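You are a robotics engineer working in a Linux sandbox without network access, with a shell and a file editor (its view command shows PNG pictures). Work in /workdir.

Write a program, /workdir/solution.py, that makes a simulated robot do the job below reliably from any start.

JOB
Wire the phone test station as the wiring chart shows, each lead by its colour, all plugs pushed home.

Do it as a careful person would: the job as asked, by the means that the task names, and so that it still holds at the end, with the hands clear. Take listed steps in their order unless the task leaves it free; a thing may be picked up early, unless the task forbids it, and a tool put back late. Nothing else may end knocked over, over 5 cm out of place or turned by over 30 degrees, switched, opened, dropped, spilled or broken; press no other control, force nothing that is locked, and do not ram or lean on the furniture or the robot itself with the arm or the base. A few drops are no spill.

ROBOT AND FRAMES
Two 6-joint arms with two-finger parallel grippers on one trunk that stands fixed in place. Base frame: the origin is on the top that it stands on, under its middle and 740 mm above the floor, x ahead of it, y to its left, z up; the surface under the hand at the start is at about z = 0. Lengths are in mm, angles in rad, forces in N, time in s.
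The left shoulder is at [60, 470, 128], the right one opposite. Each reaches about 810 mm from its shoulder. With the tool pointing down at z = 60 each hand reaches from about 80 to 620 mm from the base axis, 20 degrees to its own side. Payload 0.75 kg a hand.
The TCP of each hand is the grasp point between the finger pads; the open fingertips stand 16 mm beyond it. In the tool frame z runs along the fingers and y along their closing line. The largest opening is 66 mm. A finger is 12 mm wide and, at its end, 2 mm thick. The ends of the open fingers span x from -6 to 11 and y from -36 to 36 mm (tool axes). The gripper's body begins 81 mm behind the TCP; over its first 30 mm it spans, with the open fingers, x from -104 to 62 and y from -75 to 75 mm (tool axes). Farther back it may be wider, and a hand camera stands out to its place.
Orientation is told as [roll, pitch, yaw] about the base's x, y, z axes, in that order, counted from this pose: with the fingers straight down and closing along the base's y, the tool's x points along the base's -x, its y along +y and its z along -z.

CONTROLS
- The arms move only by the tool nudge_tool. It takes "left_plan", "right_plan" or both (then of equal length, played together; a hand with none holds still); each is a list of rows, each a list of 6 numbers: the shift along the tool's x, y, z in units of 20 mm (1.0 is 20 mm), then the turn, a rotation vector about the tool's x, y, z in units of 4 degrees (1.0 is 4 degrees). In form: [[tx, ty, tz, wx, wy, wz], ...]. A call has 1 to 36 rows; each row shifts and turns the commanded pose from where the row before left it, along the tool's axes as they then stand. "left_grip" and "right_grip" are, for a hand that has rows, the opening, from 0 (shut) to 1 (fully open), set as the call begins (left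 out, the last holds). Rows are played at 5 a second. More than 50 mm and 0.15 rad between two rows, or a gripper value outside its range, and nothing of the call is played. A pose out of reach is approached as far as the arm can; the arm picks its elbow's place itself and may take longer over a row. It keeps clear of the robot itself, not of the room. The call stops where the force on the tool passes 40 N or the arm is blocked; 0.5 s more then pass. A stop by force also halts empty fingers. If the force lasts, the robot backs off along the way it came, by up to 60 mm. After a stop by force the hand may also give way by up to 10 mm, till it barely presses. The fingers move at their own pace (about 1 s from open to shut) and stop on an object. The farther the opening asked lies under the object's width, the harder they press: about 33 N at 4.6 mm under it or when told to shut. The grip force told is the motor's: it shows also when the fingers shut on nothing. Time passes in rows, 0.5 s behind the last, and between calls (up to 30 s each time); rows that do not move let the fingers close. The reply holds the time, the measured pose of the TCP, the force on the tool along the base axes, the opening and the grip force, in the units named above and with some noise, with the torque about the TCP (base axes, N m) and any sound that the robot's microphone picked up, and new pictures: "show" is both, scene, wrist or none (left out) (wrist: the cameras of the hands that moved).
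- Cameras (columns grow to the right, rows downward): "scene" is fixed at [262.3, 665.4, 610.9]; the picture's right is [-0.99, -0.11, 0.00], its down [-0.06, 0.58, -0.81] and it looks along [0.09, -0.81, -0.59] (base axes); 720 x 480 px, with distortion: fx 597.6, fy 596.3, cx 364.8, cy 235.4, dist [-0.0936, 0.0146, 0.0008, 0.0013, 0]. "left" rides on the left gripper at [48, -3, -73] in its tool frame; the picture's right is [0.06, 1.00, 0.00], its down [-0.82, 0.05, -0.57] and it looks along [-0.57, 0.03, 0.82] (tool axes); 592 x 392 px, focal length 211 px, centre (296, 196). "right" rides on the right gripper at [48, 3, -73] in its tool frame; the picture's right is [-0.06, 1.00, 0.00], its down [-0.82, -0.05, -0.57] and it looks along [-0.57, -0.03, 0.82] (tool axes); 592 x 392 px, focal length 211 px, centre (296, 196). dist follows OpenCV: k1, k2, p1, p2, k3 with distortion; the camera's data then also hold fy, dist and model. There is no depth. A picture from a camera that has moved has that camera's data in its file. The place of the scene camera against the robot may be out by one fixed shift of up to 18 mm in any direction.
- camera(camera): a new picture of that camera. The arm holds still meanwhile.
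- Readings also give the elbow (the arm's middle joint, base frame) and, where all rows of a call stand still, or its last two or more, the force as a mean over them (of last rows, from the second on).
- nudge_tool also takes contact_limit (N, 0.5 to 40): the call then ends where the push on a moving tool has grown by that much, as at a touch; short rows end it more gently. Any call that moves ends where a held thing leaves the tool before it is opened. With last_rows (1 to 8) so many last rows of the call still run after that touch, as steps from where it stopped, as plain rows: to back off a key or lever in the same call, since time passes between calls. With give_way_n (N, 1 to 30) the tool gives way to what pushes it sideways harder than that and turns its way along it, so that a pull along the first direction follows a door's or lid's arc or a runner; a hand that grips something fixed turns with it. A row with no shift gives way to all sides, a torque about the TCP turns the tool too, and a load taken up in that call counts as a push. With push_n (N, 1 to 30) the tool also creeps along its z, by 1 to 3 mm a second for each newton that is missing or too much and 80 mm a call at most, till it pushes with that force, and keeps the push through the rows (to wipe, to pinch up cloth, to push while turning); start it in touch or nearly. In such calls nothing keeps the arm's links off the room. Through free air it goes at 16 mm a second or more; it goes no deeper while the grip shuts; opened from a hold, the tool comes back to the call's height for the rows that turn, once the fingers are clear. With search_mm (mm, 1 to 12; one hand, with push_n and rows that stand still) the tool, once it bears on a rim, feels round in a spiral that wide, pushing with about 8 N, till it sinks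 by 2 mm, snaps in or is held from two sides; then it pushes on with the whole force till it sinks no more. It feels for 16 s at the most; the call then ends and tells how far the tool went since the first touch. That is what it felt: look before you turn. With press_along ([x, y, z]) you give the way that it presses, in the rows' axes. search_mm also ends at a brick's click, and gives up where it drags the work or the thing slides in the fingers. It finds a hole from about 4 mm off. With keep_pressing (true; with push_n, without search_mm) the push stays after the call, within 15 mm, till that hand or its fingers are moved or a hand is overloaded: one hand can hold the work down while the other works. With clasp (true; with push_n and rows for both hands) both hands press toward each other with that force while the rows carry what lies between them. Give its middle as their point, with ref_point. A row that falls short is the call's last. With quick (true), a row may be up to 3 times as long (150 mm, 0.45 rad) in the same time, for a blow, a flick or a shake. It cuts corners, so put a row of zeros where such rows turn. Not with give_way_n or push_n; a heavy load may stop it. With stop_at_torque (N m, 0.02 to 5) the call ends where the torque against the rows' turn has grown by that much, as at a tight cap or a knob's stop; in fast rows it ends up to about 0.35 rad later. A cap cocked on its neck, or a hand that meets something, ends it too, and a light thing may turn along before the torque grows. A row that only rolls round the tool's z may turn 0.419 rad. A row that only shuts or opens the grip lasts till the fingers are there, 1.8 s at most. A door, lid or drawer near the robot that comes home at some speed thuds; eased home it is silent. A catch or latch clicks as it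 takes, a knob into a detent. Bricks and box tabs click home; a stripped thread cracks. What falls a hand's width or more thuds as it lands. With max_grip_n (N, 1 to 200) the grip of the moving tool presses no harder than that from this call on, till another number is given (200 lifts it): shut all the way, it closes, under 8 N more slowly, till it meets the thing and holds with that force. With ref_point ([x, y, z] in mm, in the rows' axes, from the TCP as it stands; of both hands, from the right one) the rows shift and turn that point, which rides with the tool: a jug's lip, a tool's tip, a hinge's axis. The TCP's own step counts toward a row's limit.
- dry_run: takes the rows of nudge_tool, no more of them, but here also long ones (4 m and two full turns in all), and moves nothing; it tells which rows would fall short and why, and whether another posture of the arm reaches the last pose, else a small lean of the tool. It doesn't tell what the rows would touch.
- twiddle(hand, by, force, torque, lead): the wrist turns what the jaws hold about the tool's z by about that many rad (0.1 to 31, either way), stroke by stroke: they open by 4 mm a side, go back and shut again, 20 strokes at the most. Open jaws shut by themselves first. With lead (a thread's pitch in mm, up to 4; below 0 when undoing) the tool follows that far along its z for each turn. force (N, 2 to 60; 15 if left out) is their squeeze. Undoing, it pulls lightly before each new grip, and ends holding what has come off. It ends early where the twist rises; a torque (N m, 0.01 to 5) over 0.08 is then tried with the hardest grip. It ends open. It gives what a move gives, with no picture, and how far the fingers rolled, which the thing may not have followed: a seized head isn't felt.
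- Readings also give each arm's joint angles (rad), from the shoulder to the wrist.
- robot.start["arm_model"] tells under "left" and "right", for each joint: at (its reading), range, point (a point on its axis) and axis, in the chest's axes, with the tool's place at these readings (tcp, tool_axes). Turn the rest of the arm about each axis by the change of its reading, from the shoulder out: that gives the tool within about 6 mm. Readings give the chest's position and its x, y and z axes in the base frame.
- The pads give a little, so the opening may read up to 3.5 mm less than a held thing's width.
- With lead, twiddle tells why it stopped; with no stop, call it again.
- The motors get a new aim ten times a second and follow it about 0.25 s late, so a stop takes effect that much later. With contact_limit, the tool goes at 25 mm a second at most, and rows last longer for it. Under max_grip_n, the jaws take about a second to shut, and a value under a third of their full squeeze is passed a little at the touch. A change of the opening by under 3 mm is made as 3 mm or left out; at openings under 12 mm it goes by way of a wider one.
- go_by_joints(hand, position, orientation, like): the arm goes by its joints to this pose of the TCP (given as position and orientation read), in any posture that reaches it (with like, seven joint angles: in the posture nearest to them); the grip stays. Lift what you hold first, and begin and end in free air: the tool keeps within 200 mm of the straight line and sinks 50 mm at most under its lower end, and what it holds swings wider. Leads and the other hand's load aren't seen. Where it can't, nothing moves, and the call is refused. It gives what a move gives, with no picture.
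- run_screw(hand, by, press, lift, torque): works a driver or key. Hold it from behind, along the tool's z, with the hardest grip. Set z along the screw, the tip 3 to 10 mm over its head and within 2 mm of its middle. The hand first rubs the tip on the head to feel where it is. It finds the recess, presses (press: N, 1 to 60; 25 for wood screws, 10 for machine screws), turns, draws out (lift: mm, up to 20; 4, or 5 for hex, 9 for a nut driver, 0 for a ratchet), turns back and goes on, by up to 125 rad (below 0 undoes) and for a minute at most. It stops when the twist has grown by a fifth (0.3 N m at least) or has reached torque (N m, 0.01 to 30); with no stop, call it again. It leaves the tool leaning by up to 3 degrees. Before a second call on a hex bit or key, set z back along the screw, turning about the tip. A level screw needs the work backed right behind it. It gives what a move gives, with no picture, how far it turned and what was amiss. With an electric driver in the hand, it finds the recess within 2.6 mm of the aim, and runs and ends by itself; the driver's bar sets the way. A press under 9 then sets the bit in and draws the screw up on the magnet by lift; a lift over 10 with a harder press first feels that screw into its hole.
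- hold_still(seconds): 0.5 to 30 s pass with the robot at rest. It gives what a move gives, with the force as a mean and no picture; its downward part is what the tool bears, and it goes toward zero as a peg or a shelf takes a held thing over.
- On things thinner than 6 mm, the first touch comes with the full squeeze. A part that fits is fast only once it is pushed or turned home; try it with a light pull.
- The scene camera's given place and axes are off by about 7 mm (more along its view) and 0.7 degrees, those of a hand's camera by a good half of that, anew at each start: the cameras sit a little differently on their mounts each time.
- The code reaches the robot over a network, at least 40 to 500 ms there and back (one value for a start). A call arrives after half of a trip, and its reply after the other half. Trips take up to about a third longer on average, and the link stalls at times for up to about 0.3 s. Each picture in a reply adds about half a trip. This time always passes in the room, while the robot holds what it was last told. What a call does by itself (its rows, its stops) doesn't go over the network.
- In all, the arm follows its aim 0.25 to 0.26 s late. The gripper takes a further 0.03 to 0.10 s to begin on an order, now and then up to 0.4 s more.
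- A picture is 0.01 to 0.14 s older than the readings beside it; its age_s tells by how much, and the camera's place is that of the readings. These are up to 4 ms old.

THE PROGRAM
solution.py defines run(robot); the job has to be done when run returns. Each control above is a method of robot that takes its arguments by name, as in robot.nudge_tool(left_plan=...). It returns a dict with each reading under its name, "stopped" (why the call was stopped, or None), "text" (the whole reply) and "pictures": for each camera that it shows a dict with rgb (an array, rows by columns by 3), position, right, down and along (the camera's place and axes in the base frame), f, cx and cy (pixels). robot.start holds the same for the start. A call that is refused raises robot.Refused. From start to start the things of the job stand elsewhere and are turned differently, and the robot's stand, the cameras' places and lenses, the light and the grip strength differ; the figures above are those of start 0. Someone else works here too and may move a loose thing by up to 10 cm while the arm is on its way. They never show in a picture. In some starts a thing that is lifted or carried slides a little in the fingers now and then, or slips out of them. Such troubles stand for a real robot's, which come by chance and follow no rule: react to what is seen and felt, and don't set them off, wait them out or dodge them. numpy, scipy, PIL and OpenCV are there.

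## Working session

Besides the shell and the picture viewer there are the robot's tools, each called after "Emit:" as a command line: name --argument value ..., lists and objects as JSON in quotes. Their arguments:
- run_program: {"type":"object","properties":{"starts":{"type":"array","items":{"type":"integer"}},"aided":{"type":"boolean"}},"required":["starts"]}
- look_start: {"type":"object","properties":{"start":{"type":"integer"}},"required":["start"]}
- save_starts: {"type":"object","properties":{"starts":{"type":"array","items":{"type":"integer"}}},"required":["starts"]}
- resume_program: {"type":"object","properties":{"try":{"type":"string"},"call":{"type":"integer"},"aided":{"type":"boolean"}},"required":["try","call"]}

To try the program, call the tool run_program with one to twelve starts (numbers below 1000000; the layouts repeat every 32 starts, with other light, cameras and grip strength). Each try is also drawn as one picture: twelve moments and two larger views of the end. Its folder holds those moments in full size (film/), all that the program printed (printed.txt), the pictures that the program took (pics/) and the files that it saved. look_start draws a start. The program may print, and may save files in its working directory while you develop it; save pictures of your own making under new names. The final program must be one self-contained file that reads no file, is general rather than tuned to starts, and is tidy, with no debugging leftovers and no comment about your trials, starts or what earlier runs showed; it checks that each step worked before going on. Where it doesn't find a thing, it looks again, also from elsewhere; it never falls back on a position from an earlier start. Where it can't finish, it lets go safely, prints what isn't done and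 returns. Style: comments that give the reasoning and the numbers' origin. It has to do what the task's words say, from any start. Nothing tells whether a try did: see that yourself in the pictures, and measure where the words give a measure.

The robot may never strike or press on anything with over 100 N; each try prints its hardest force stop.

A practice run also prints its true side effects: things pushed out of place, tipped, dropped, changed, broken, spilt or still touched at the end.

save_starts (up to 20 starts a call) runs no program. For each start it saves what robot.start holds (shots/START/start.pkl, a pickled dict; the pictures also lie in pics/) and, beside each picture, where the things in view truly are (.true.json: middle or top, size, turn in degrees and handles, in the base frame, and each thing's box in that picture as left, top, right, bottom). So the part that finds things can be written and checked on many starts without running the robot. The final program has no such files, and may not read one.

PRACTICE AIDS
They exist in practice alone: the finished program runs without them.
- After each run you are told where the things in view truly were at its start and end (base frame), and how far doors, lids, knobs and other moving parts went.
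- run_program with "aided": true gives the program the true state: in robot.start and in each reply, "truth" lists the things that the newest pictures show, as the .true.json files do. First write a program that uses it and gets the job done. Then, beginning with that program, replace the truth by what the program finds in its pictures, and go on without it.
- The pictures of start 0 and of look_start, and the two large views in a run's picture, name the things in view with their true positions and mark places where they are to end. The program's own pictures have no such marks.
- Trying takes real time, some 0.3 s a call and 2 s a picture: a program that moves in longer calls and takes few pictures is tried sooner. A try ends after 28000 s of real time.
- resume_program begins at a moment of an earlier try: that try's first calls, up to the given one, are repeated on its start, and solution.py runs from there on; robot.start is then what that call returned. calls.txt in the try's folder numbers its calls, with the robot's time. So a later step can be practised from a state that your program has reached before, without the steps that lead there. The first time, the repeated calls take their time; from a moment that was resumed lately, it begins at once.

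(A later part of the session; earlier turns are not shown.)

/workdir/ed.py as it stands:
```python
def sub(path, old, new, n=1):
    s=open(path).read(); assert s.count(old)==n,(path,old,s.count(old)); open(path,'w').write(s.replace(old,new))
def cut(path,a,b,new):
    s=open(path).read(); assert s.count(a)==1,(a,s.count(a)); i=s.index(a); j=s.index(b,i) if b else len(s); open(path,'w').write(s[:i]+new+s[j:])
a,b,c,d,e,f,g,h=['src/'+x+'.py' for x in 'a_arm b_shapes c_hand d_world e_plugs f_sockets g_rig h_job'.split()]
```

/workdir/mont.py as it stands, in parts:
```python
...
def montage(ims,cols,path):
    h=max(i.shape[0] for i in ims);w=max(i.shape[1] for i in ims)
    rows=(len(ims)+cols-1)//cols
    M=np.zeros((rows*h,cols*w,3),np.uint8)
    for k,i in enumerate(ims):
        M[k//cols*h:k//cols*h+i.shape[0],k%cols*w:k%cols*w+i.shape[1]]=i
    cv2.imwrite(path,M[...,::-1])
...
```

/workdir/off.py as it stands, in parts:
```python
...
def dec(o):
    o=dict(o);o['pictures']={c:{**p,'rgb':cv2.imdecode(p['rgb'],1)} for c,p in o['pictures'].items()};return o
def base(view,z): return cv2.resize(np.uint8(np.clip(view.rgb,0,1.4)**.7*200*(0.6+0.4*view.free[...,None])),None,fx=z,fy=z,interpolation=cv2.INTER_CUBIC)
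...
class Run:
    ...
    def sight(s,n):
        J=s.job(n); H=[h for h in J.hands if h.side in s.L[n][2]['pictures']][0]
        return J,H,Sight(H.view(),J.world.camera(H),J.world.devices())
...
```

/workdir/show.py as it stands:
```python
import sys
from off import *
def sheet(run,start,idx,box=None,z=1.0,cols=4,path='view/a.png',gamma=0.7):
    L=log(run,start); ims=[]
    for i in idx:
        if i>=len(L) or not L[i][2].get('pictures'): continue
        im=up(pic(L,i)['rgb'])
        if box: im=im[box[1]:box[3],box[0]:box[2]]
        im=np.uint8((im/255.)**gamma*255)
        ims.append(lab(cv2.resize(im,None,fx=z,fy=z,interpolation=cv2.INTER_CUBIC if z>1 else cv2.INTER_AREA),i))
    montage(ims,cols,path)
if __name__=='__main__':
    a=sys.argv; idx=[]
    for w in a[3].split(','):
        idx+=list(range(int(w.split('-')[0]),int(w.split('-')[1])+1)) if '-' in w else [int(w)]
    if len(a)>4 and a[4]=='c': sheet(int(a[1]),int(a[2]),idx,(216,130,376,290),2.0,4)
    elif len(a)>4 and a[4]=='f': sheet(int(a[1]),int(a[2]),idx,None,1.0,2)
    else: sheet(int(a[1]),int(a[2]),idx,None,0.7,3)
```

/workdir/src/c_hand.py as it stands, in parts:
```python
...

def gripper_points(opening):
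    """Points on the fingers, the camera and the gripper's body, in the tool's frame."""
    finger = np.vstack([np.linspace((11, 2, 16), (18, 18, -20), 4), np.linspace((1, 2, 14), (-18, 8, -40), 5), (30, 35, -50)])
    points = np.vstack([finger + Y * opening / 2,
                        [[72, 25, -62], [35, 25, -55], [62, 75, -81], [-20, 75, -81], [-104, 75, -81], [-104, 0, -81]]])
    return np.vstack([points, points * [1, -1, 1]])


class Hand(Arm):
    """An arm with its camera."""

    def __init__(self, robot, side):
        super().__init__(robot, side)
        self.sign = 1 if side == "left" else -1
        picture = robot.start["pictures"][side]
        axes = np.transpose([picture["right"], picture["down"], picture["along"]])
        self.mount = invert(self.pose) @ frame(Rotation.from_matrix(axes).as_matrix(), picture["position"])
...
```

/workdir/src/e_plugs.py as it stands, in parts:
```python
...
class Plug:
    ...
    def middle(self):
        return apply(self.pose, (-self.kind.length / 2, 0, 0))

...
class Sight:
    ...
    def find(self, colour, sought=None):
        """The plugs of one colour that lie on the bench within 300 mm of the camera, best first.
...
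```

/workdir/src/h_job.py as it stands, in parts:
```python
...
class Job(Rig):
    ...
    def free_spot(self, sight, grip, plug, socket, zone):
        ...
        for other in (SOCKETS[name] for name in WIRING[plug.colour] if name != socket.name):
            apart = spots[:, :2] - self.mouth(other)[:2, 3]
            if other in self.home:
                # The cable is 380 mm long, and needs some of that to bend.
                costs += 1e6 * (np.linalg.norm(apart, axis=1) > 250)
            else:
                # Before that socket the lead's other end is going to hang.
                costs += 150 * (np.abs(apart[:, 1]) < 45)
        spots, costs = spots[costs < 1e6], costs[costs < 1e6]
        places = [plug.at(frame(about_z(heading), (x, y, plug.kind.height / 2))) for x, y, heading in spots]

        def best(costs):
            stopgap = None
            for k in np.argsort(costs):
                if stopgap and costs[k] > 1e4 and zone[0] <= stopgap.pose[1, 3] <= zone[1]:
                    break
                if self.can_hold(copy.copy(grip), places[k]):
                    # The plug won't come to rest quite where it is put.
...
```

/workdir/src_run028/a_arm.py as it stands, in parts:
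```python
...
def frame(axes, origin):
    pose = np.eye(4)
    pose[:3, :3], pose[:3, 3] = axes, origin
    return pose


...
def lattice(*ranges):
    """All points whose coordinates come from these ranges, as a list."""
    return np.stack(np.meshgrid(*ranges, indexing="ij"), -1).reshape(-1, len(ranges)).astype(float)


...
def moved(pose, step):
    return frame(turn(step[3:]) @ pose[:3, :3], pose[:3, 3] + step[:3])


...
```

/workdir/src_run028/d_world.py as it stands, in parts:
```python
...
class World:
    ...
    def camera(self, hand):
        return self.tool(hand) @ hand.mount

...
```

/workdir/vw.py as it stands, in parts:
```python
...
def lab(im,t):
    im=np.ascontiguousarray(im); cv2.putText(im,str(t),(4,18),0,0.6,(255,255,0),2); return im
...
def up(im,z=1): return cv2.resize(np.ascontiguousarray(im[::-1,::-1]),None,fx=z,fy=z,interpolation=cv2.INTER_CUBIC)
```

View /workdir/view/a.png

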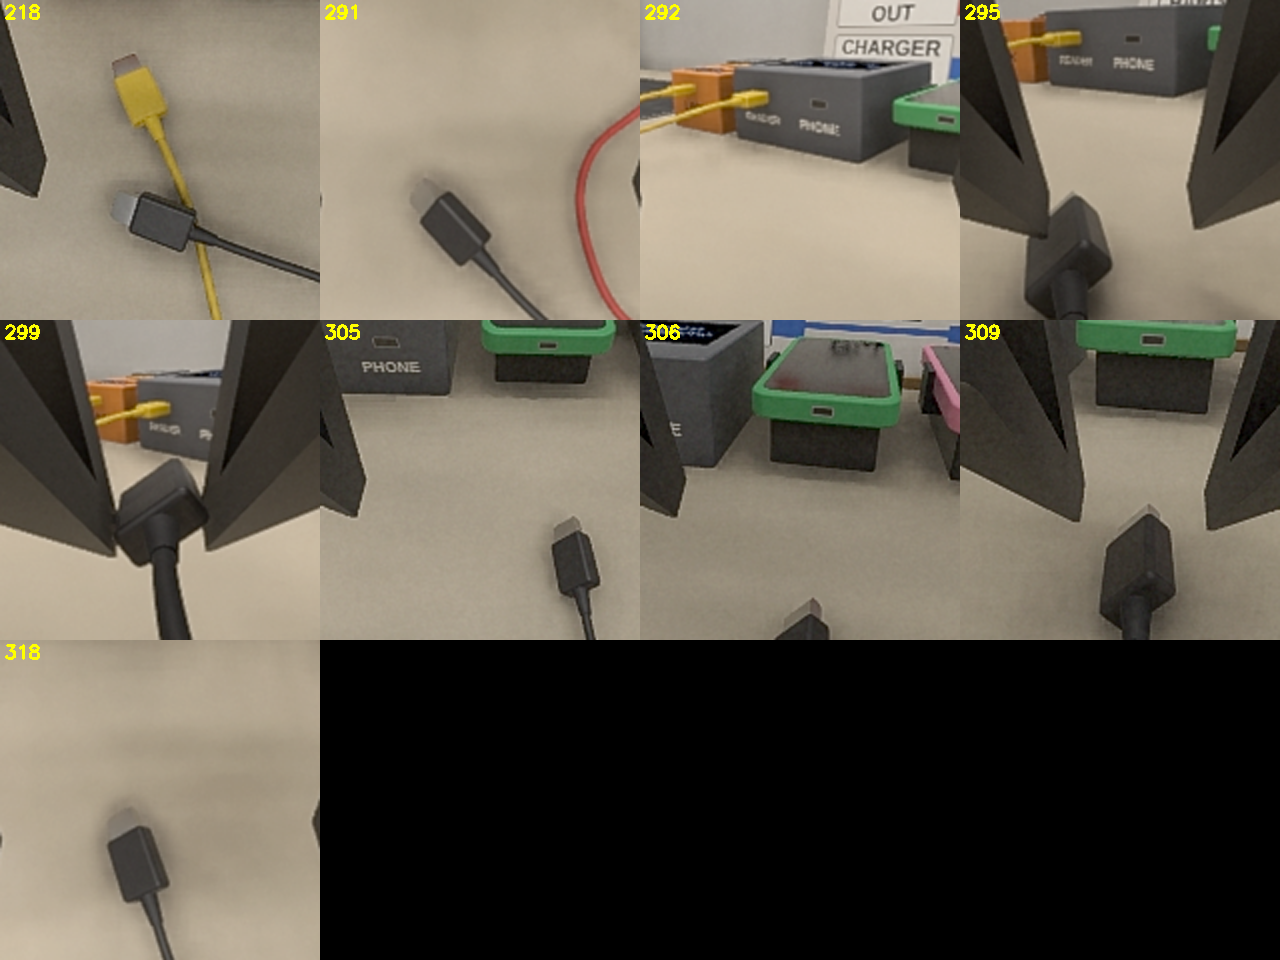

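```bash
cd /workdir; cat > e1.py <<'EOF'
from ed import *
cut(c,'''def gripper_points(opening):''','''class Hand(Arm):''','''def gripper_points(opening):
    """Points on the fingers, the camera and the gripper's body, in the tool's frame."""
    finger = np.vstack([np.linspace((11, 2, 16), (18, 18, -20), 4), np.linspace((1, 2, 14), (-18, 8, -40), 5), (30, 35, -50)])
    points = np.vstack([finger + Y * opening / 2, (72, 25, -62), (35, 25, -55),
                        lattice([-104], (0, 25, 50, 75), (-81, -111)), lattice((-62, -20, 20, 62), [75], [-81])])
    return np.vstack([points, points * [1, -1, 1]])


''')
sub(h,'''        spots, costs = spots[costs < 1e6], costs[costs < 1e6]
''','''        # The lead's other plug is dragged about a little as this one is moved.
        for other in self.seen.values():
            if other.colour == plug.colour and other.kind is not plug.kind:
                costs += 4 * np.maximum(60 - np.linalg.norm(spots[:, :2] - other.middle[:2], axis=1), 0)
        spots, costs = spots[costs < 1e6], costs[costs < 1e6]
''')
EOF
python3 e1.py; sh build.sh; grep -n "self.seen" src/h_job.py | cut -c1-150; python3 - <<'EOF'
from off import *
R=Run(28,23); ims=[]
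for n in range(6,17):
    if n not in R.S or not R.L[n][2].get('pictures'): continue
    J,H,S=R.sight(n); t=time.time(); ps=S.find('blue'); print(n,S.camera[:3,3].round(),[(p.kind.name,p.middle[:2].round().tolist(),round(p.merit,2)) for p in ps if p.merit>.2],round(time.time()-t,2))
    if n in(11,12,13): ims.append(lab(up(base(S.view,1)),n))
montage(ims,2,'view/a.png')
EOF
```

```text
45:        self.seen = {}          # (colour, kind): the plug as last seen lying on the bench
61:            if lead != colour and (seated or (lead, WIDE) in self.seen and (lead, NARROW) in self.seen):
69:                    self.seen[lead, plug.kind] = plug
79:            others = [plug.middle for plug in self.seen.values() if plug.colour == colour]
85:            hint = self.seen.pop(key, None)
94:                if key in self.seen and np.linalg.norm((self.seen[key].middle - spot) * [0.6, 1, 0]) < 35:
95:                    return sight, self.seen.pop(key)
177:        for other in self.seen.values():
378:        self.seen[spot.colour, spot.kind] = spot
525:                    self.seen.update({(colour, socket.kind): plug} if plug else {})
567:                self.seen[colour, socket.kind] = plugs[socket] = plug
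6 [208.  96. 179.] [('narrow', [254.0, -54.0], np.float64(0.79))] 0.06
7 [104.  99. 180.] [('wide', [277.0, 11.0], np.float64(0.71))] 0.09
8 [ 91.  97. 180.] [] 0.24
10 [ 90. -73. 178.] [] 0.25
11 [107. -37. 179.] [('narrow', [257.0, -55.0], np.float64(0.86)), ('wide', [277.0, 12.0], np.float64(0.76))] 0.09
12 [209. -37. 181.] [('narrow', [255.0, -56.0], np.float64(0.82)), ('wide', [276.0, 12.0], np.float64(0.79))] 0.1
13 [ 204. -175.  178.] [] 0.02
14 [ 106. -172.  183.] [] 0.01
15 [   5. -176.  177.] [] 0.09
```

View /workdir/view/a.png

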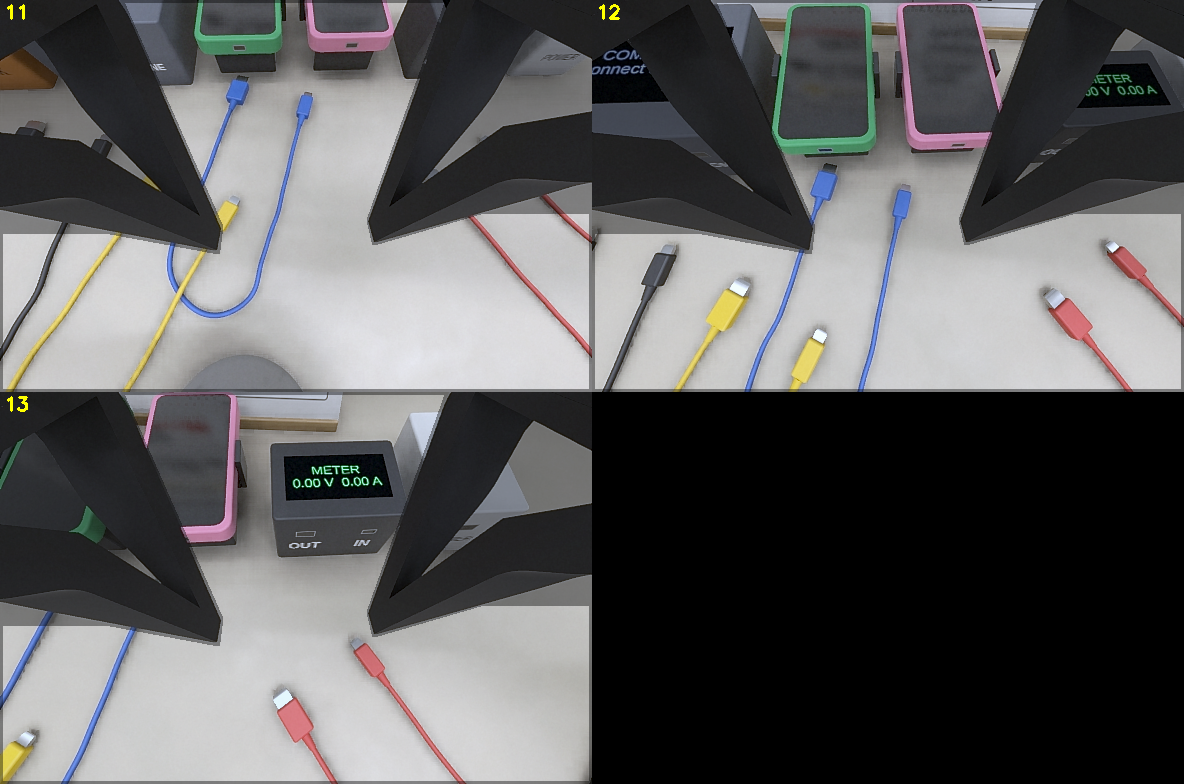

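Emit:
run_program --starts '[86,55,56,32,33,34,35,36,37,38,39,40]' --aided true

```text
start 86: the program ran to its end; ended at 1337 s after 621 calls; force stops 0; side effects: none; picture: runs/029_start86/film.png
truly, at the start (base frame, mm): yellow test lead middle [141.0, 118.0, 4.0]; wide yellow plug middle [243.0, 178.0, 5.0], turned -74.0 degrees; narrow yellow plug middle [261.0, 111.0, 4.0], turned -74.0 degrees; black test lead middle [111.0, 235.0, 2.0]; wide black plug middle [189.0, 328.0, 5.0], turned -56.0 degrees; narrow black plug middle [226.0, 269.0, 4.0], turned -56.0 degrees; red test lead middle [75.0, -163.0, 2.0]; wide red plug middle [193.0, -132.0, 5.0], turned -92.0 degrees; narrow red plug middle [189.0, -202.0, 4.0], turned -92.0 degrees; blue test lead middle [-13.0, 131.0, 2.0]; wide blue plug middle [108.0, 129.0, 5.0], turned -108.0 degrees; narrow blue plug middle [86.0, 62.0, 4.0], turned -108.0 degrees; wiring chart middle [527.0, 144.0, 162.0], turned -92.0 degrees; yellow cloth middle [232.0, 673.0, 25.0], its own corners [[273.0, 561.0, 3.0], [257.0, 669.0, 11.0], [119.0, 748.0, 3.0], [317.0, 737.0, 3.0]], 27% lying open; power bank shell middle [215.0, -825.0, 17.0], turned 0.0 degrees
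truly, at the end (base frame, mm): yellow test lead middle [176.0, 196.0, 25.0]; wide yellow plug middle [280.0, 248.0, 40.0], turned -89.0 degrees; narrow yellow plug middle [167.0, 271.0, 5.0], turned -15.0 degrees; black test lead middle [180.0, 121.0, 22.0]; wide black plug middle [278.0, 192.0, 40.0], turned -90.0 degrees; narrow black plug middle [279.0, 1.0, 40.0], turned -93.0 degrees; red test lead middle [200.0, 8.0, 23.0]; wide red plug middle [280.0, -91.0, 40.0], turned -91.0 degrees; narrow red plug middle [279.0, 100.0, 40.0], turned -89.0 degrees; blue test lead middle [178.0, -158.0, 22.0]; wide blue plug middle [280.0, -215.0, 40.0], turned -90.0 degrees; narrow blue plug middle [279.0, -139.0, 40.0], turned -90.0 degrees; wiring chart middle [527.0, 144.0, 162.0], turned -92.0 degrees; yellow cloth middle [232.0, 673.0, 25.0], its own corners [[273.0, 561.0, 3.0], [257.0, 669.0, 11.0], [119.0, 748.0, 3.0], [317.0, 737.0, 3.0]], 27% lying open
cut short

start 55: the program ran to its end; ended at 985 s after 465 calls; force stops 0; side effects: none; picture: runs/029_start55/film.png
truly, at the start (base frame, mm): yellow test lead middle [64.0, 101.0, 3.0]; wide yellow plug middle [184.0, 77.0, 5.0], turned -118.0 degrees; narrow yellow plug middle [148.0, 16.0, 5.0], turned -118.0 degrees; black test lead middle [108.0, 192.0, 2.0]; wide black plug middle [229.0, 202.0, 5.0], turned -102.0 degrees; narrow black plug middle [213.0, 134.0, 4.0], turned -102.0 degrees; red test lead middle [83.0, -267.0, 2.0]; wide red plug middle [164.0, -177.0, 5.0], turned -59.0 degrees; narrow red plug middle [199.0, -237.0, 4.0], turned -59.0 degrees; blue test lead middle [156.0, 9.0, 2.0]; wide blue plug middle [278.0, 10.0, 5.0], turned -107.0 degrees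; narrow blue plug middle [256.0, -57.0, 4.0], turned -107.0 degrees; wiring chart middle [515.0, 5.0, 162.0], turned -95.0 degrees
truly, at the end (base frame, mm): yellow test lead middle [176.0, 185.0, 24.0]; wide yellow plug middle [280.0, 148.0, 41.0], turned -90.0 degrees; narrow yellow plug middle [279.0, 235.0, 40.0], turned -90.0 degrees; black test lead middle [174.0, -4.0, 22.0]; wide black plug middle [280.0, 92.0, 41.0], turned -90.0 degrees; narrow black plug middle [279.0, -100.0, 40.0], turned -90.0 degrees; red test lead middle [195.0, -99.0, 23.0]; wide red plug middle [280.0, -191.0, 40.0], turned -91.0 degrees; narrow red plug middle [279.0, 0.0, 40.0], turned -89.0 degrees; blue test lead middle [169.0, -262.0, 21.0]; wide blue plug middle [280.0, -315.0, 40.0], turned 88.0 degrees; narrow blue plug middle [279.0, -239.0, 40.0], turned 90.0 degrees
home 8 calls 465

start 56: the program ran to its end; ended at 1480 s after 561 calls; force stops 0; side effects: none; picture: runs/029_start56/film.png
truly, at the start (base frame, mm): yellow test lead middle [252.0, 36.0, 3.0]; wide yellow plug middle [330.0, 130.0, 5.0], turned -57.0 degrees; narrow yellow plug middle [368.0, 71.0, 4.0], turned -57.0 degrees; black test lead middle [243.0, 307.0, 2.0]; wide black plug middle [360.0, 270.0, 5.0], turned -125.0 degrees; narrow black plug middle [317.0, 214.0, 4.0], turned -125.0 degrees; red test lead middle [205.0, -233.0, 2.0]; wide red plug middle [286.0, -143.0, 5.0], turned -59.0 degrees; narrow red plug middle [321.0, -204.0, 4.0], turned -59.0 degrees; blue test lead middle [272.0, -54.0, 4.0]; wide blue plug middle [363.0, -6.0, 5.0], turned -60.0 degrees; narrow blue plug middle [397.0, -67.0, 4.0], turned -60.0 degrees; wiring chart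 middle [658.0, 72.0, 162.0], turned -92.0 degrees
truly, at the end (base frame, mm): yellow test lead middle [325.0, 240.0, 22.0]; wide yellow plug middle [430.0, 198.0, 40.0], turned -90.0 degrees; narrow yellow plug middle [429.0, 285.0, 40.0], turned -90.0 degrees; black test lead middle [400.0, 94.0, 28.0]; wide black plug middle [430.0, 142.0, 40.0], turned 90.0 degrees; narrow black plug middle [429.0, -50.0, 40.0], turned -91.0 degrees; red test lead middle [365.0, -54.0, 25.0]; wide red plug middle [430.0, -141.0, 40.0], turned -90.0 degrees; narrow red plug middle [429.0, 49.0, 40.0], turned -87.0 degrees; blue test lead middle [376.0, -168.0, 26.0]
home 8 calls 561

start 32: the program ran to its end; ended at 823 s after 346 calls; force stops 0; side effects: none; picture: runs/029_start32/film.png
truly, at the start (base frame, mm): yellow test lead middle [218.0, 50.0, 2.0]; wide yellow plug middle [338.0, 67.0, 5.0], turned -99.0 degrees; narrow yellow plug middle [327.0, -2.0, 4.0], turned -99.0 degrees; black test lead middle [280.0, 153.0, 2.0]; wide black plug middle [391.0, 204.0, 5.0], turned -82.0 degrees; narrow black plug middle [399.0, 134.0, 4.0], turned -82.0 degrees; red test lead middle [145.0, -144.0, 3.0]; wide red plug middle [260.0, -106.0, 5.0], turned -88.0 degrees; narrow red plug middle [261.0, -176.0, 5.0], turned -88.0 degrees; blue test lead middle [291.0, -171.0, 2.0]; wide blue plug middle [375.0, -82.0, 5.0], turned -60.0 degrees; narrow blue plug middle [408.0, -144.0, 4.0], turned -60.0 degrees; wiring chart middle [644.0, -98.0, 162.0], turned -98.0 degrees
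truly, at the end (base frame, mm): yellow test lead middle [326.0, 185.0, 23.0]; wide yellow plug middle [430.0, 148.0, 40.0], turned -91.0 degrees; narrow yellow plug middle [429.0, 235.0, 41.0], turned -90.0 degrees; black test lead middle [324.0, -4.0, 21.0]; wide black plug middle [430.0, 92.0, 41.0], turned -90.0 degrees; narrow black plug middle [429.0, -100.0, 40.0], turned -90.0 degrees; red test lead middle [343.0, -97.0, 27.0]; wide red plug middle [430.0, -191.0, 40.0], turned -90.0 degrees; narrow red plug middle [429.0, 0.0, 40.0], turned -89.0 degrees; blue test lead middle [325.0, -281.0, 23.0]; wide blue plug middle [430.0, -315.0, 41.0], turned -90.0 degrees; narrow blue plug middle [429.0, -239.0, 40.0], turned -89.0 degrees; yellow cloth middle [382.0, 573.0, 25.0], its own corners [[423.0, 461.0, 3.0], [407.0, 569.0, 11.0], [269.0, 648.0, 3.0], [467.0, 637.0, 3.0]], 27% lying open
home 8 calls 346

start 33: the program ran to its end; ended at 592 s after 286 calls; force stops 0; side effects: none; picture: runs/029_start33/film.png
truly, at the start (base frame, mm): yellow test lead middle [123.0, 101.0, 2.0]; wide yellow plug middle [241.0, 129.0, 5.0], turned -93.0 degrees; narrow yellow plug middle [236.0, 59.0, 4.0], turned -93.0 degrees; black test lead middle [149.0, 302.0, 2.0]; wide black plug middle [270.0, 299.0, 5.0], turned -108.0 degrees; narrow black plug middle [247.0, 233.0, 4.0], turned -108.0 degrees; red test lead middle [130.0, -253.0, 2.0]; wide red plug middle [225.0, -178.0, 5.0], turned -69.0 degrees; narrow red plug middle [249.0, -244.0, 4.0], turned -69.0 degrees; blue test lead middle [178.0, -152.0, 2.0]; wide blue plug middle [268.0, -76.0, 5.0], turned -61.0 degrees; narrow blue plug middle [301.0, -138.0, 4.0],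 turned -61.0 degrees; wiring chart middle [542.0, 12.0, 162.0], turned -95.0 degrees; yellow cloth middle [282.0, 623.0, 25.0], its own corners [[323.0, 511.0, 3.0], [307.0, 619.0, 11.0], [169.0, 698.0, 3.0], [367.0, 687.0, 3.0]], 27% lying open
truly, at the end (base frame, mm): yellow test lead middle [226.0, 244.0, 22.0]; wide yellow plug middle [330.0, 198.0, 40.0], turned -90.0 degrees; narrow yellow plug middle [329.0, 285.0, 40.0], turned -90.0 degrees; black test lead middle [224.0, 47.0, 20.0]; wide black plug middle [330.0, 142.0, 41.0], turned -90.0 degrees; narrow black plug middle [329.0, -49.0, 40.0], turned -92.0 degrees; red test lead middle [242.0, -48.0, 28.0]; wide red plug middle [330.0, -140.0, 40.0], turned -92.0 degrees; narrow red plug middle [329.0, 50.0, 39.0], turned -90.0 degrees; blue test lead middle [225.0, -213.0, 22.0]; wide blue plug middle [330.0, -265.0, 40.0], turned -90.0 degrees; narrow blue plug middle [329.0, -189.0, 40.0], turned -90.0 degrees; yellow cloth middle [282.0, 623.0, 25.0], its own corners [[323.0, 511.0, 3.0], [307.0, 619.0, 11.0], [169.0, 698.0, 3.0], [367.0, 687.0, 3.0]], 27% lying open
home 8 calls 286

start 34: the program ran to its end; ended at 610 s after 293 calls; force stops 0; side effects: none; picture: runs/029_start34/film.png
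truly, at the start (base frame, mm): yellow test lead middle [181.0, 147.0, 2.0]; wide yellow plug middle [302.0, 162.0, 5.0], turned -100.0 degrees; narrow yellow plug middle [288.0, 93.0, 4.0], turned -100.0 degrees; black test lead middle [168.0, 281.0, 2.0]; wide black plug middle [288.0, 299.0, 5.0], turned -98.0 degrees; narrow black plug middle [277.0, 230.0, 4.0], turned -98.0 degrees; red test lead middle [129.0, -288.0, 2.0]; wide red plug middle [203.0, -192.0, 5.0], turned -55.0 degrees; narrow red plug middle [243.0, -250.0, 4.0], turned -55.0 degrees; blue test lead middle [185.0, -17.0, 2.0]; wide blue plug middle [297.0, 31.0, 5.0], turned -84.0 degrees; narrow blue plug middle [303.0, -39.0, 4.0], turned -84.0 degrees; wiring chart middle [540.0, -53.0, 162.0], turned -96.0 degrees; yellow cloth middle [282.0, 623.0, 25.0], its own corners [[323.0, 511.0, 3.0], [307.0, 619.0, 11.0], [169.0, 698.0, 3.0], [367.0, 687.0, 3.0]], 27% lying open
truly, at the end (base frame, mm): yellow test lead middle [226.0, 238.0, 22.0]; wide yellow plug middle [330.0, 198.0, 40.0], turned -90.0 degrees; narrow yellow plug middle [329.0, 285.0, 40.0], turned -90.0 degrees; black test lead middle [224.0, 46.0, 21.0]; wide black plug middle [330.0, 142.0, 41.0], turned -90.0 degrees; narrow black plug middle [329.0, -50.0, 40.0], turned -90.0 degrees; red test lead middle [243.0, -48.0, 26.0]; wide red plug middle [330.0, -141.0, 40.0], turned -90.0 degrees; narrow red plug middle [329.0, 50.0, 39.0], turned -90.0 degrees; blue test lead middle [226.0, -214.0, 20.0]; wide blue plug middle [330.0, -265.0, 40.0], turned -90.0 degrees; narrow blue plug middle [329.0, -189.0, 40.0], turned -90.0 degrees
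home 8 calls 293

start 35: the program ran to its end; ended at 732 s after 315 calls; force stops 0; side effects: none; picture: runs/029_start35/film.png
truly, at the start (base frame, mm): yellow test lead middle [97.0, 99.0, 2.0]; wide yellow plug middle [202.0, 161.0, 5.0], turned -76.0 degrees; narrow yellow plug middle [217.0, 92.0, 4.0], turned -76.0 degrees; black test lead middle [159.0, 314.0, 2.0]; wide black plug middle [279.0, 335.0, 5.0], turned -97.0 degrees; narrow black plug middle [269.0, 266.0, 4.0], turned -97.0 degrees; red test lead middle [107.0, -234.0, 2.0]; wide red plug middle [216.0, -181.0, 5.0], turned -81.0 degrees; narrow red plug middle [226.0, -250.0, 4.0], turned -81.0 degrees; blue test lead middle [151.0, -72.0, 2.0]; wide blue plug middle [271.0, -51.0, 5.0], turned -97.0 degrees; narrow blue plug middle [261.0, -121.0, 4.0], turned -97.0 degrees; wiring chart middle [533.0, 94.0, 162.0], turned -91.0 degrees
truly, at the end (base frame, mm): yellow test lead middle [226.0, 240.0, 22.0]; wide yellow plug middle [330.0, 199.0, 40.0], turned -91.0 degrees; narrow yellow plug middle [329.0, 285.0, 40.0], turned -90.0 degrees; black test lead middle [224.0, 46.0, 20.0]; wide black plug middle [330.0, 142.0, 40.0], turned -90.0 degrees; narrow black plug middle [329.0, -50.0, 40.0], turned -90.0 degrees; red test lead middle [243.0, -47.0, 27.0]; wide red plug middle [330.0, -141.0, 40.0], turned -91.0 degrees; narrow red plug middle [329.0, 50.0, 41.0], turned -90.0 degrees; blue test lead middle [226.0, -215.0, 21.0]; wide blue plug middle [331.0, -265.0, 40.0], turned -90.0 degrees; narrow blue plug middle [329.0, -189.0, 40.0], turned -90.0 degrees; yellow cloth middle [281.0, 623.0, 25.0], its own corners [[323.0, 511.0, 3.0],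 [307.0, 619.0, 11.0], [169.0, 698.0, 3.0], [367.0, 687.0, 3.0]], 27% lying open; wiring chart middle [533.0, 94.0, 162.0], turned -91.0 degrees
home 8 calls 315

start 36: the program ran to its end; ended at 1257 s after 594 calls; force stops 1, the hardest at 40 N; side effects: none; picture: runs/029_start36/film.png
truly, at the start (base frame, mm): yellow test lead middle [147.0, 99.0, 2.0]; wide yellow plug middle [266.0, 124.0, 5.0], turned -95.0 degrees; narrow yellow plug middle [258.0, 55.0, 4.0], turned -95.0 degrees; black test lead middle [173.0, 273.0, 2.0]; wide black plug middle [287.0, 316.0, 5.0], turned -86.0 degrees; narrow black plug middle [290.0, 246.0, 4.0], turned -86.0 degrees; red test lead middle [168.0, -203.0, 2.0]; wide red plug middle [285.0, -171.0, 5.0], turned -92.0 degrees; narrow red plug middle [282.0, -241.0, 4.0], turned -92.0 degrees; blue test lead middle [78.0, 83.0, 3.0]; wide blue plug middle [199.0, 82.0, 5.0], turned -108.0 degrees; narrow blue plug middle [177.0, 14.0, 4.0], turned -105.0 degrees; wiring chart middle [575.0, 80.0, 162.0], turned -92.0 degrees; yellow cloth middle [282.0, 623.0, 25.0], its own corners [[323.0, 511.0, 3.0], [307.0, 619.0, 11.0], [169.0, 698.0, 3.0], [367.0, 687.0, 3.0]], 27% lying open
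truly, at the end (base frame, mm): yellow test lead middle [225.0, 242.0, 22.0]; wide yellow plug middle [330.0, 198.0, 40.0], turned -91.0 degrees; narrow yellow plug middle [329.0, 285.0, 40.0], turned -90.0 degrees; black test lead middle [168.0, -12.0, 12.0]; wide black plug middle [157.0, 129.0, 13.0], turned -24.0 degrees; narrow black plug middle [329.0, -50.0, 40.0], turned -90.0 degrees; red test lead middle [245.0, -50.0, 24.0]; wide red plug middle [330.0, -141.0, 40.0], turned -91.0 degrees; narrow red plug middle [329.0, 50.0, 40.0], turned -89.0 degrees; blue test lead middle [226.0, -218.0, 20.0]; wide blue plug middle [330.0, -265.0, 39.0], turned -91.0 degrees; narrow blue plug middle [329.0, -189.0, 40.0], turned -90.0 degrees
Not done: the black lead isn't seen to be home in computer PHONE.
home 7 calls 594

start 37: the program ran to its end; ended at 1247 s after 480 calls; force stops 0; side effects: none; picture: runs/029_start37/film.png
truly, at the start (base frame, mm): yellow test lead middle [204.0, 137.0, 4.0]; wide yellow plug middle [323.0, 136.0, 5.0], turned -110.0 degrees; narrow yellow plug middle [305.0, 67.0, 4.0], turned -108.0 degrees; black test lead middle [286.0, 201.0, 2.0]; wide black plug middle [369.0, 292.0, 5.0], turned -59.0 degrees; narrow black plug middle [401.0, 230.0, 4.0], turned -59.0 degrees; red test lead middle [156.0, -154.0, 2.0]; wide red plug middle [272.0, -118.0, 5.0], turned -90.0 degrees; narrow red plug middle [271.0, -188.0, 4.0], turned -90.0 degrees; blue test lead middle [170.0, 3.0, 2.0]; wide blue plug middle [291.0, 3.0, 5.0], turned -107.0 degrees; narrow blue plug middle [270.0, -64.0, 4.0], turned -107.0 degrees; wiring chart middle [646.0, -65.0, 162.0], turned -94.0 degrees
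truly, at the end (base frame, mm): yellow test lead middle [326.0, 233.0, 20.0]; wide yellow plug middle [430.0, 198.0, 40.0], turned -90.0 degrees; narrow yellow plug middle [429.0, 285.0, 39.0], turned -90.0 degrees; black test lead middle [324.0, 46.0, 19.0]; wide black plug middle [430.0, 142.0, 40.0], turned -90.0 degrees; narrow black plug middle [429.0, -50.0, 40.0], turned -91.0 degrees; red test lead middle [357.0, -60.0, 26.0]; wide red plug middle [430.0, -141.0, 40.0], turned -90.0 degrees; narrow red plug middle [429.0, 50.0, 40.0], turned -89.0 degrees; blue test lead middle [382.0, -164.0, 35.0]; narrow blue plug middle [429.0, -189.0, 41.0], turned -90.0 degrees
home 8 calls 480

start 38: the program ran to its end; ended at 565 s after 282 calls; force stops 0; side effects: none; picture: runs/029_start38/film.png
truly, at the start (base frame, mm): yellow test lead middle [172.0, 192.0, 2.0]; wide yellow plug middle [294.0, 184.0, 5.0], turned -110.0 degrees; narrow yellow plug middle [268.0, 119.0, 4.0], turned -110.0 degrees; black test lead middle [159.0, 291.0, 2.0]; wide black plug middle [280.0, 294.0, 5.0], turned -105.0 degrees; narrow black plug middle [261.0, 227.0, 4.0], turned -105.0 degrees; red test lead middle [199.0, -122.0, 2.0]; wide red plug middle [320.0, -111.0, 5.0], turned -101.0 degrees; narrow red plug middle [305.0, -179.0, 4.0], turned -101.0 degrees; blue test lead middle [255.0, 22.0, 2.0]; wide blue plug middle [376.0, 24.0, 5.0], turned -106.0 degrees; narrow blue plug middle [355.0, -43.0, 4.0], turned -106.0 degrees; yellow cloth middle [332.0, 673.0, 25.0], its own corners [[373.0, 561.0, 3.0], [357.0, 669.0, 11.0], [219.0, 748.0, 3.0], [417.0, 737.0, 3.0]], 27% lying open; power bank shell middle [315.0, -825.0, 17.0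], turned 0.0 degrees; wiring chart middle [611.0, 11.0, 162.0], turned -93.0 degrees
truly, at the end (base frame, mm): yellow test lead middle [276.0, 292.0, 22.0]; wide yellow plug middle [380.0, 248.0, 40.0], turned -90.0 degrees; narrow yellow plug middle [379.0, 335.0, 40.0], turned -90.0 degrees; black test lead middle [274.0, 96.0, 20.0]; wide black plug middle [380.0, 192.0, 40.0], turned -90.0 degrees; narrow black plug middle [379.0, 0.0, 40.0], turned -90.0 degrees; red test lead middle [289.0, 8.0, 34.0]; wide red plug middle [380.0, -91.0, 40.0], turned -91.0 degrees; narrow red plug middle [379.0, 100.0, 40.0], turned -90.0 degrees; blue test lead middle [275.0, -171.0, 21.0]; wide blue plug middle [380.0, -215.0, 40.0], turned -91.0 degrees; narrow blue plug middle [379.0, -139.0, 40.0], turned -90.0 degrees
home 8 calls 282

start 39: the program ran to its end; ended at 569 s after 268 calls; force stops 0; side effects: none; picture: runs/029_start39/film.png
truly, at the start (base frame, mm): yellow test lead middle [180.0, 164.0, 2.0]; wide yellow plug middle [298.0, 135.0, 5.0], turned -120.0 degrees; narrow yellow plug middle [262.0, 76.0, 4.0], turned -120.0 degrees; black test lead middle [162.0, 299.0, 2.0]; wide black plug middle [283.0, 299.0, 5.0], turned -107.0 degrees; narrow black plug middle [262.0, 232.0, 4.0], turned -107.0 degrees; red test lead middle [46.0, -215.0, 2.0]; blue test lead middle [165.0, -74.0, 2.0]; wide blue plug middle [281.0, -39.0, 5.0], turned -90.0 degrees; narrow blue plug middle [280.0, -109.0, 4.0], turned -90.0 degrees; wiring chart middle [576.0, 58.0, 162.0], turned -91.0 degrees
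truly, at the end (base frame, mm): yellow test lead middle [226.0, 241.0, 22.0]; wide yellow plug middle [330.0, 198.0, 40.0], turned -90.0 degrees; narrow yellow plug middle [329.0, 285.0, 40.0], turned -90.0 degrees; black test lead middle [224.0, 46.0, 20.0]; wide black plug middle [330.0, 142.0, 40.0], turned -90.0 degrees; narrow black plug middle [329.0, -50.0, 40.0], turned -90.0 degrees; red test lead middle [241.0, -47.0, 30.0]; wide red plug middle [330.0, -141.0, 40.0], turned -92.0 degrees; narrow red plug middle [329.0, 50.0, 40.0], turned -90.0 degrees; blue test lead middle [225.0, -228.0, 20.0]; wide blue plug middle [330.0, -265.0, 40.0], turned -90.0 degrees; narrow blue plug middle [329.0, -189.0, 39.0], turned -90.0 degrees
home 8 calls 268

start 40: the program ran to its end; ended at 655 s after 320 calls; force stops 0; side effects: none; picture: runs/029_start40/film.png
truly, at the start (base frame, mm): yellow test lead middle [216.0, 73.0, 2.0]; wide yellow plug middle [318.0, 139.0, 5.0], turned -74.0 degrees; narrow yellow plug middle [336.0, 71.0, 4.0], turned -74.0 degrees; black test lead middle [212.0, 303.0, 2.0]; wide black plug middle [332.0, 283.0, 5.0], turned -116.0 degrees; narrow black plug middle [301.0, 221.0, 4.0], turned -116.0 degrees; red test lead middle [84.0, -99.0, 4.0]; wide red plug middle [208.0, -78.0, 5.0], turned -98.0 degrees; narrow red plug middle [189.0, -151.0, 5.0], turned -97.0 degrees; blue test lead middle [183.0, -89.0, 2.0]; wide blue plug middle [257.0, 9.0, 5.0], turned -53.0 degrees; narrow blue plug middle [295.0, -50.0, 4.0], turned -53.0 degrees; wiring chart middle [591.0, 62.0, 162.0], turned -90.0 degrees; power bank shell middle [315.0, -825.0, 17.0], turned 0.0 degrees
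truly, at the end (base frame, mm): yellow test lead middle [276.0, 285.0, 20.0]; wide yellow plug middle [380.0, 248.0, 39.0], turned -90.0 degrees; narrow yellow plug middle [379.0, 335.0, 39.0], turned -89.0 degrees; black test lead middle [274.0, 95.0, 20.0]; wide black plug middle [380.0, 192.0, 40.0], turned -90.0 degrees; narrow black plug middle [379.0, 0.0, 40.0], turned -90.0 degrees; red test lead middle [296.0, 3.0, 21.0]; wide red plug middle [380.0, -91.0, 40.0], turned -90.0 degrees; narrow red plug middle [379.0, 100.0, 40.0], turned -88.0 degrees; blue test lead middle [275.0, -182.0, 21.0]; wide blue plug middle [380.0, -215.0, 40.0], turned -90.0 degrees; narrow blue plug middle [379.0, -139.0, 40.0], turned -90.0 degrees; yellow cloth middle [332.0, 673.0, 25.0], its own corners [[373.0, 561.0, 3.0], [357.0, 669.0, 11.0], [219.0, 748.0, 3.0], [417.0, 737.0, 3.0]], 27% lying open
home 8 calls 320
```

```bash
cd /workdir; cp -r src src_run029; python3 sm.py 029 86 55 56 36 37 | sed 's/| I [0-9]* PHONE 0\.[0-9]* -\?[01]\.[0-9] -\?[0-3]//g; s/ c0//g'
```

```text
== 36 | S blue/yellow| PASS blue red -275| 22 B>IN P shift| 44 B>POWER P shift| 63 R>OUT +| PASS black yellow 18| 93 K>pink +| 118 K>PHONE c58 P shift| 137 Y>READER +| 161 Y>battery +| 186 K>PHONE - - - !234 the plug sits too askew in the| 238 K>PHONE !241 something is in the fingers' way| 244 K>PHONE shift !248 something is in the fingers' way| 251 K>PHONE shift-CABLE w2.2| 263 K>PHONE !267 the plug isn't between the fingers| 270 K>PHONE shift w8.0| 285 K>PHONE w8.0| 302 K>PHONE w8.0| 318 R>green +| 345 B>POWER c29 +| 374 B>IN +| 411 K>PHONE !414 something is in the fingers' way| 417 K>PHONE shift w8.0| 433 K>PHONE w8.0| 447 K>PHONE !450 stopped in row 4 (left hand): the| 453 K>PHONE shift w8.0|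 467 K>PHONE shift w8.0| 484 K>PHONE !487 something is in the fingers' way| 490 K>PHONE shift w8.0| 514 K>PHONE w8.0 !568 left hand out of reach, approached as !585 left hand out of reach, approached as
== 37 | S yellow/black| PASS blue red -225| 20 B>IN P shift| 37 B>POWER +| 62 R>OUT +| PASS yellow black 324| 94 Y>READER P shift| 112 Y>battery P shift !159 right hand out of reach, approached as| 163 K>pink shift| 178 K>pink shift| 194 K>pink +| 218 K>PHONE - - - - - !274 the plug doesn't go in| 278 K>PHONE - - - +| 358 Y>READER c55 +| 385 Y>battery c26 +| 412 R>green c149 +| 442 B>IN +| I 469 battery 0.77 1.5 -1| I 475 pink 0.51 0.8 -2
== 55 | S yellow/blue| PASS yellow black 240| 21 Y>READER P shift| 38 Y>battery c49 P shift| PASS blue red -268| 59 B>IN P shift !72 right hand out of reach, approached as| 77 B>POWER c17 - - - +| 145 R>OUT +| 167 R>green +| 189 B>IN shift-CABLE w0.2 !196 the fingers are 0.2 mm apart on| 199 B>IN shift-CABLE w0.1 !208 the fingers are 0.1 mm apart on| 211 B>IN shift-CABLE w0.4 !219 the fingers are 0.4 mm apart on| 222 B>IN shift-CABLE w0.7 !229 the fingers are 0.7 mm apart on| 232 B>IN shift-CABLE w1.2| 247 B>IN !253 right hand out of reach, approached as| 256 B>IN shift !263 right hand out of reach, approached as| 266 B>IN shift-CABLE w3.4| 281 K>pink c21 shift| 297 K>pink +| 321 K>PHONE c19 +| 348 Y>battery +| 372 Y>READER c141 -| I 404 READER 0.92 2.0 -1| 428 B>IN +
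== 56 | S yellow/blue blue/yellow| 21 Y>battery UNLINK| S blue/yellow| PASS blue red -238| 50 B>IN P shift| 68 B>POWER c98 !79 the plug sits too askew in the| 83 B>POWER +| 106 R>OUT +| PASS black yellow -62| 135 K>pink P shift| 155 K>PHONE P shift| 174 Y>READER +| 198 Y>battery +| 224 K>pink +| 250 K>PHONE c68 shift-CABLE w0.0 !258 the fingers are 0.0 mm apart on| 261 K>PHONE c65 shift-CABLE w7.3 !269 the fingers are 7.3 mm apart on| 310 R>green c123 shift-CABLE w3.4| 324 R>green - +| 371 B>IN +| I 400 pink 0.59 0.7 0| I 401 pink 0.25 -3.0 0| 406 K>PHONE shift-CABLE w2.2| 438 K>PHONE w7.8| 454 K>PHONE w7.8| 469 K>PHONE +| I 498 green 0.89 0.3 4| I 500 pink 0.58 1.4 -9| I 501 pink 0.21 -3.1 -9| I 502 pink 0.67 1.5 -8 !503 the plug isn't where it was| I 513 green 0.89 0.4 4| I 515 pink 0.54 1.6 -9| I 516 pink 0.46 1.3 -9| I 517 pink 0.7 1.3 -8 !518 the plug isn't where it was| I 526 green 0.86 0.3 4| I 528 pink 0.58 1.3 -9| I 529 pink 0.49 1.3 -9| I 530 pink 0.66 1.2 -8| I 555 green 0.89 0.3 4
== 86 | S yellow/blue| PASS yellow black 368| 22 Y>READER P shift| 36 Y>READER P shift| 50 Y>READER P shift| 64 Y>READER P shift| 77 Y>READER P shift| 91 Y>READER P shift| 104 Y>READER P shift| 118 Y>READER P shift| 133 Y>battery P shift| 148 Y>battery P shift| 162 Y>battery P shift| 176 Y>battery P shift| 191 Y>battery P shift| 207 Y>battery P shift| 222 Y>battery P shift| 238 Y>battery P shift| PASS blue red -232| 262 B>IN c4 P shift| 280 B>POWER c222 P shift| 296 B>POWER P shift| 312 R>OUT +| 334 R>green shift| 351 R>green +| 377 B>POWER +| 403 B>IN shift| 419 B>IN +| 448 K>pink +| 473 K>PHONE - !504 the plug isn't between the fingers| 524 Y>READER c82 +| 548 Y>battery c6 w6.8| 562 Y>battery w12.9| 575 Y>battery w12.9| 589 Y>battery w12.9| 603 Y>battery !611 the arm can't get there|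 615 Y>battery
```

```bash
cd /workdir; sed -n '/^186 black/,/^318 red/p' runs/029_start36/notes.txt | grep -vE "look|saw|down|nose|socket|pull|free" | cut -c1-110 | head -64;  python3 show.py 029 36 186,195,196,207,208,222,233,238,263,270,285,302
```

```text
186 black computer PHONE [254.  19.] 20 merit 0.95 crossed 0 ('left', 0.5) 
   hover 187 0.9 [ 0.1 -0.1  0.  -0.4  2.2  0.1] (146, 172)
   close 190 0.68 [-0.  -0.   0.1 -0.2  1.5  0.1]
   shut 194 16.0 [ 0.3 -0.1 -0.6] [-0.1 -0.3  3.8]
   held 196 0.8 [  1.8   0.    2.3   0.  -24.   -0.1]
   peck (0, 0)
      load 204 [1.2 0.9 0.7] [-8.4  3.4 -0.3] None
      wiggle [1.6 1.4 0.3] [-8.2  2.5 -0.9] None
      push 9 [ 2.   1.4 -0.6] [-9.7  2.2 -0.2]  None
      push 13 [ 4.8  2.3 -1.9] [-13.9   2.8  -2.7]  None
   press 208  [ 4.8  2.3 -2. ] [-1.2 -0.1 -0.1]
   held 210 0.71 [-0.5 -0.1 -1.2  0.1 17.3 -0. ]
   peck (0, 0)
      load 215 [7.8 3.5 0.6] [-5.5  1.9  1.1] None
      wiggle [7.8 3.3 0.3] [-4.4  1.2  0.7] None
   press 217  [8.  2.4 0.5] [-0.7  0.1 -0.2]
   held 219 0.71 [ 0.1 -0.  -0.2  0.1  3.3 -0. ]
   peck (0, 1.1)
      load 224 [4.2 2.2 0.9] [-7.5  2.2  0.6] None
      wiggle [4.2 1.4 0.3] [-5.8 -0.2  0.6] None
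      push 9 [4.3 1.5 0. ] [-13.1   4.1   1.9]  None
      push 13 [ 4.4  1.5 -0.1] [-16.5   3.1   1.6]  None
      push 17 [ 5.1  1.7 -0.6] [-19.6   3.5   0.7]  None
      push 21 [ 6.7  1.6 -0.7] [-19.8   1.8  -0.9]  None
      push 25 [10.3  1.7 -0.4] [-25.4   1.9  -0.5]  None
      push 29 [11.7  1.9 -1.2] [-0.3  0.1  0.7]  stopped in row 4 (left hand): the arm was blocked (hand on s
   press 232  [12.1  2.  -0.6] [-0.7 -0.5  2.1]
   held 234 0.69 [-5.  -0.1 -2.6  0.1 12.3  0.2]
SETBACK 234 the plug sits too askew in the fingers
238 black computer PHONE [243. 138.] -17 merit 0.56 crossed 0 ('left', 0.5) 
   hover 239 0.75 [  7.1  -3.3   3.8  49.7 -28.8   5.2] (152, 185)
SETBACK 241 something is in the fingers' way
244 black computer PHONE [239. 138.] -20 merit 0.64 crossed 0 ('left', 0.5) 
   shift grip left 0.3 [-10.   0.] 81.0 41
   spot [243.  71.] 0
   hover 246 0.72 [  5.4  -2.8   3.8  50.  -31.2   5.5] (175, 189)
SETBACK 248 something is in the fingers' way
251 black computer PHONE [239. 138.] -20 merit 0.61 crossed 0 ('left', 0.5) 
   shift grip left 0.05 [-39.  -3.] 114.0 41
   spot [258.  86.] 0
   cable 253 [ 0.3 -1.   0.   0.   0.   0. ]
   shut 257 2.2 [ 0.8 -0.  -0.4] [-1.3  0.7  8.1]
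263 black computer PHONE [259.  82.] -13 merit 0.8 crossed 0 ('left', 0.5) 
   hover 264 0.74 [ 7.1 -0.9  1.7 12.6 23.   1.2] (167, 198)
   close 267 0.17 [-4.6  9.7 -0.2 -2.1  0.7  9.7]
SETBACK 267 the plug isn't between the fingers
270 black computer PHONE [259.  83.] -11 merit 0.82 crossed 0 ('left', 0.5) 
   shift grip left 0.3 [-10.   0.] 81.0 41
   spot [229.  26.] 0
   hover 271 0.79 [ 4.1 -0.3  1.8 11.2 28.7  1.3] (183, 194)
   close 274 0.53 [-6.1  0.6 -0.2  1.  -0.1 -2. ]
   shut 279 8.0 [-0.8  0.3 -2.6] [-0.2  0.4  0.5]
   tip 3
285 black computer PHONE [220.  21.] -10 merit 0.77 crossed 0 ('left', 0.5) 
   hover 286 0.73 [ 8.8 -0.5  1.8  7.5 23.1  1.9] (167, 198)
   close 289 0.57 [-7.1  5.   0.   2.6 -0.3  2.9]
   shut 296 8.0 [ 1.1  0.1 -3.7] [ 0.1 -0.6  0.9]
   tip 3
302 black computer PHONE [190.  73.] 11 merit 0.76 crossed 0 ('left', 0.5) 
   hover 303 0.72 [ 7.4  2.4  1.8  1.  25.5  1.2] (166, 194)
   close 306 0.57 [-7.8 -0.3 -0.1  1.6  0.5  0.7]
   shut 311 8.0 [-0.1  0.6 -3.7] [0.1 0.3 0.6]
   tip 4
318 red green phone [ 284. -241.] -13 merit 0.9 crossed 0 ('right', 0.5) 
```

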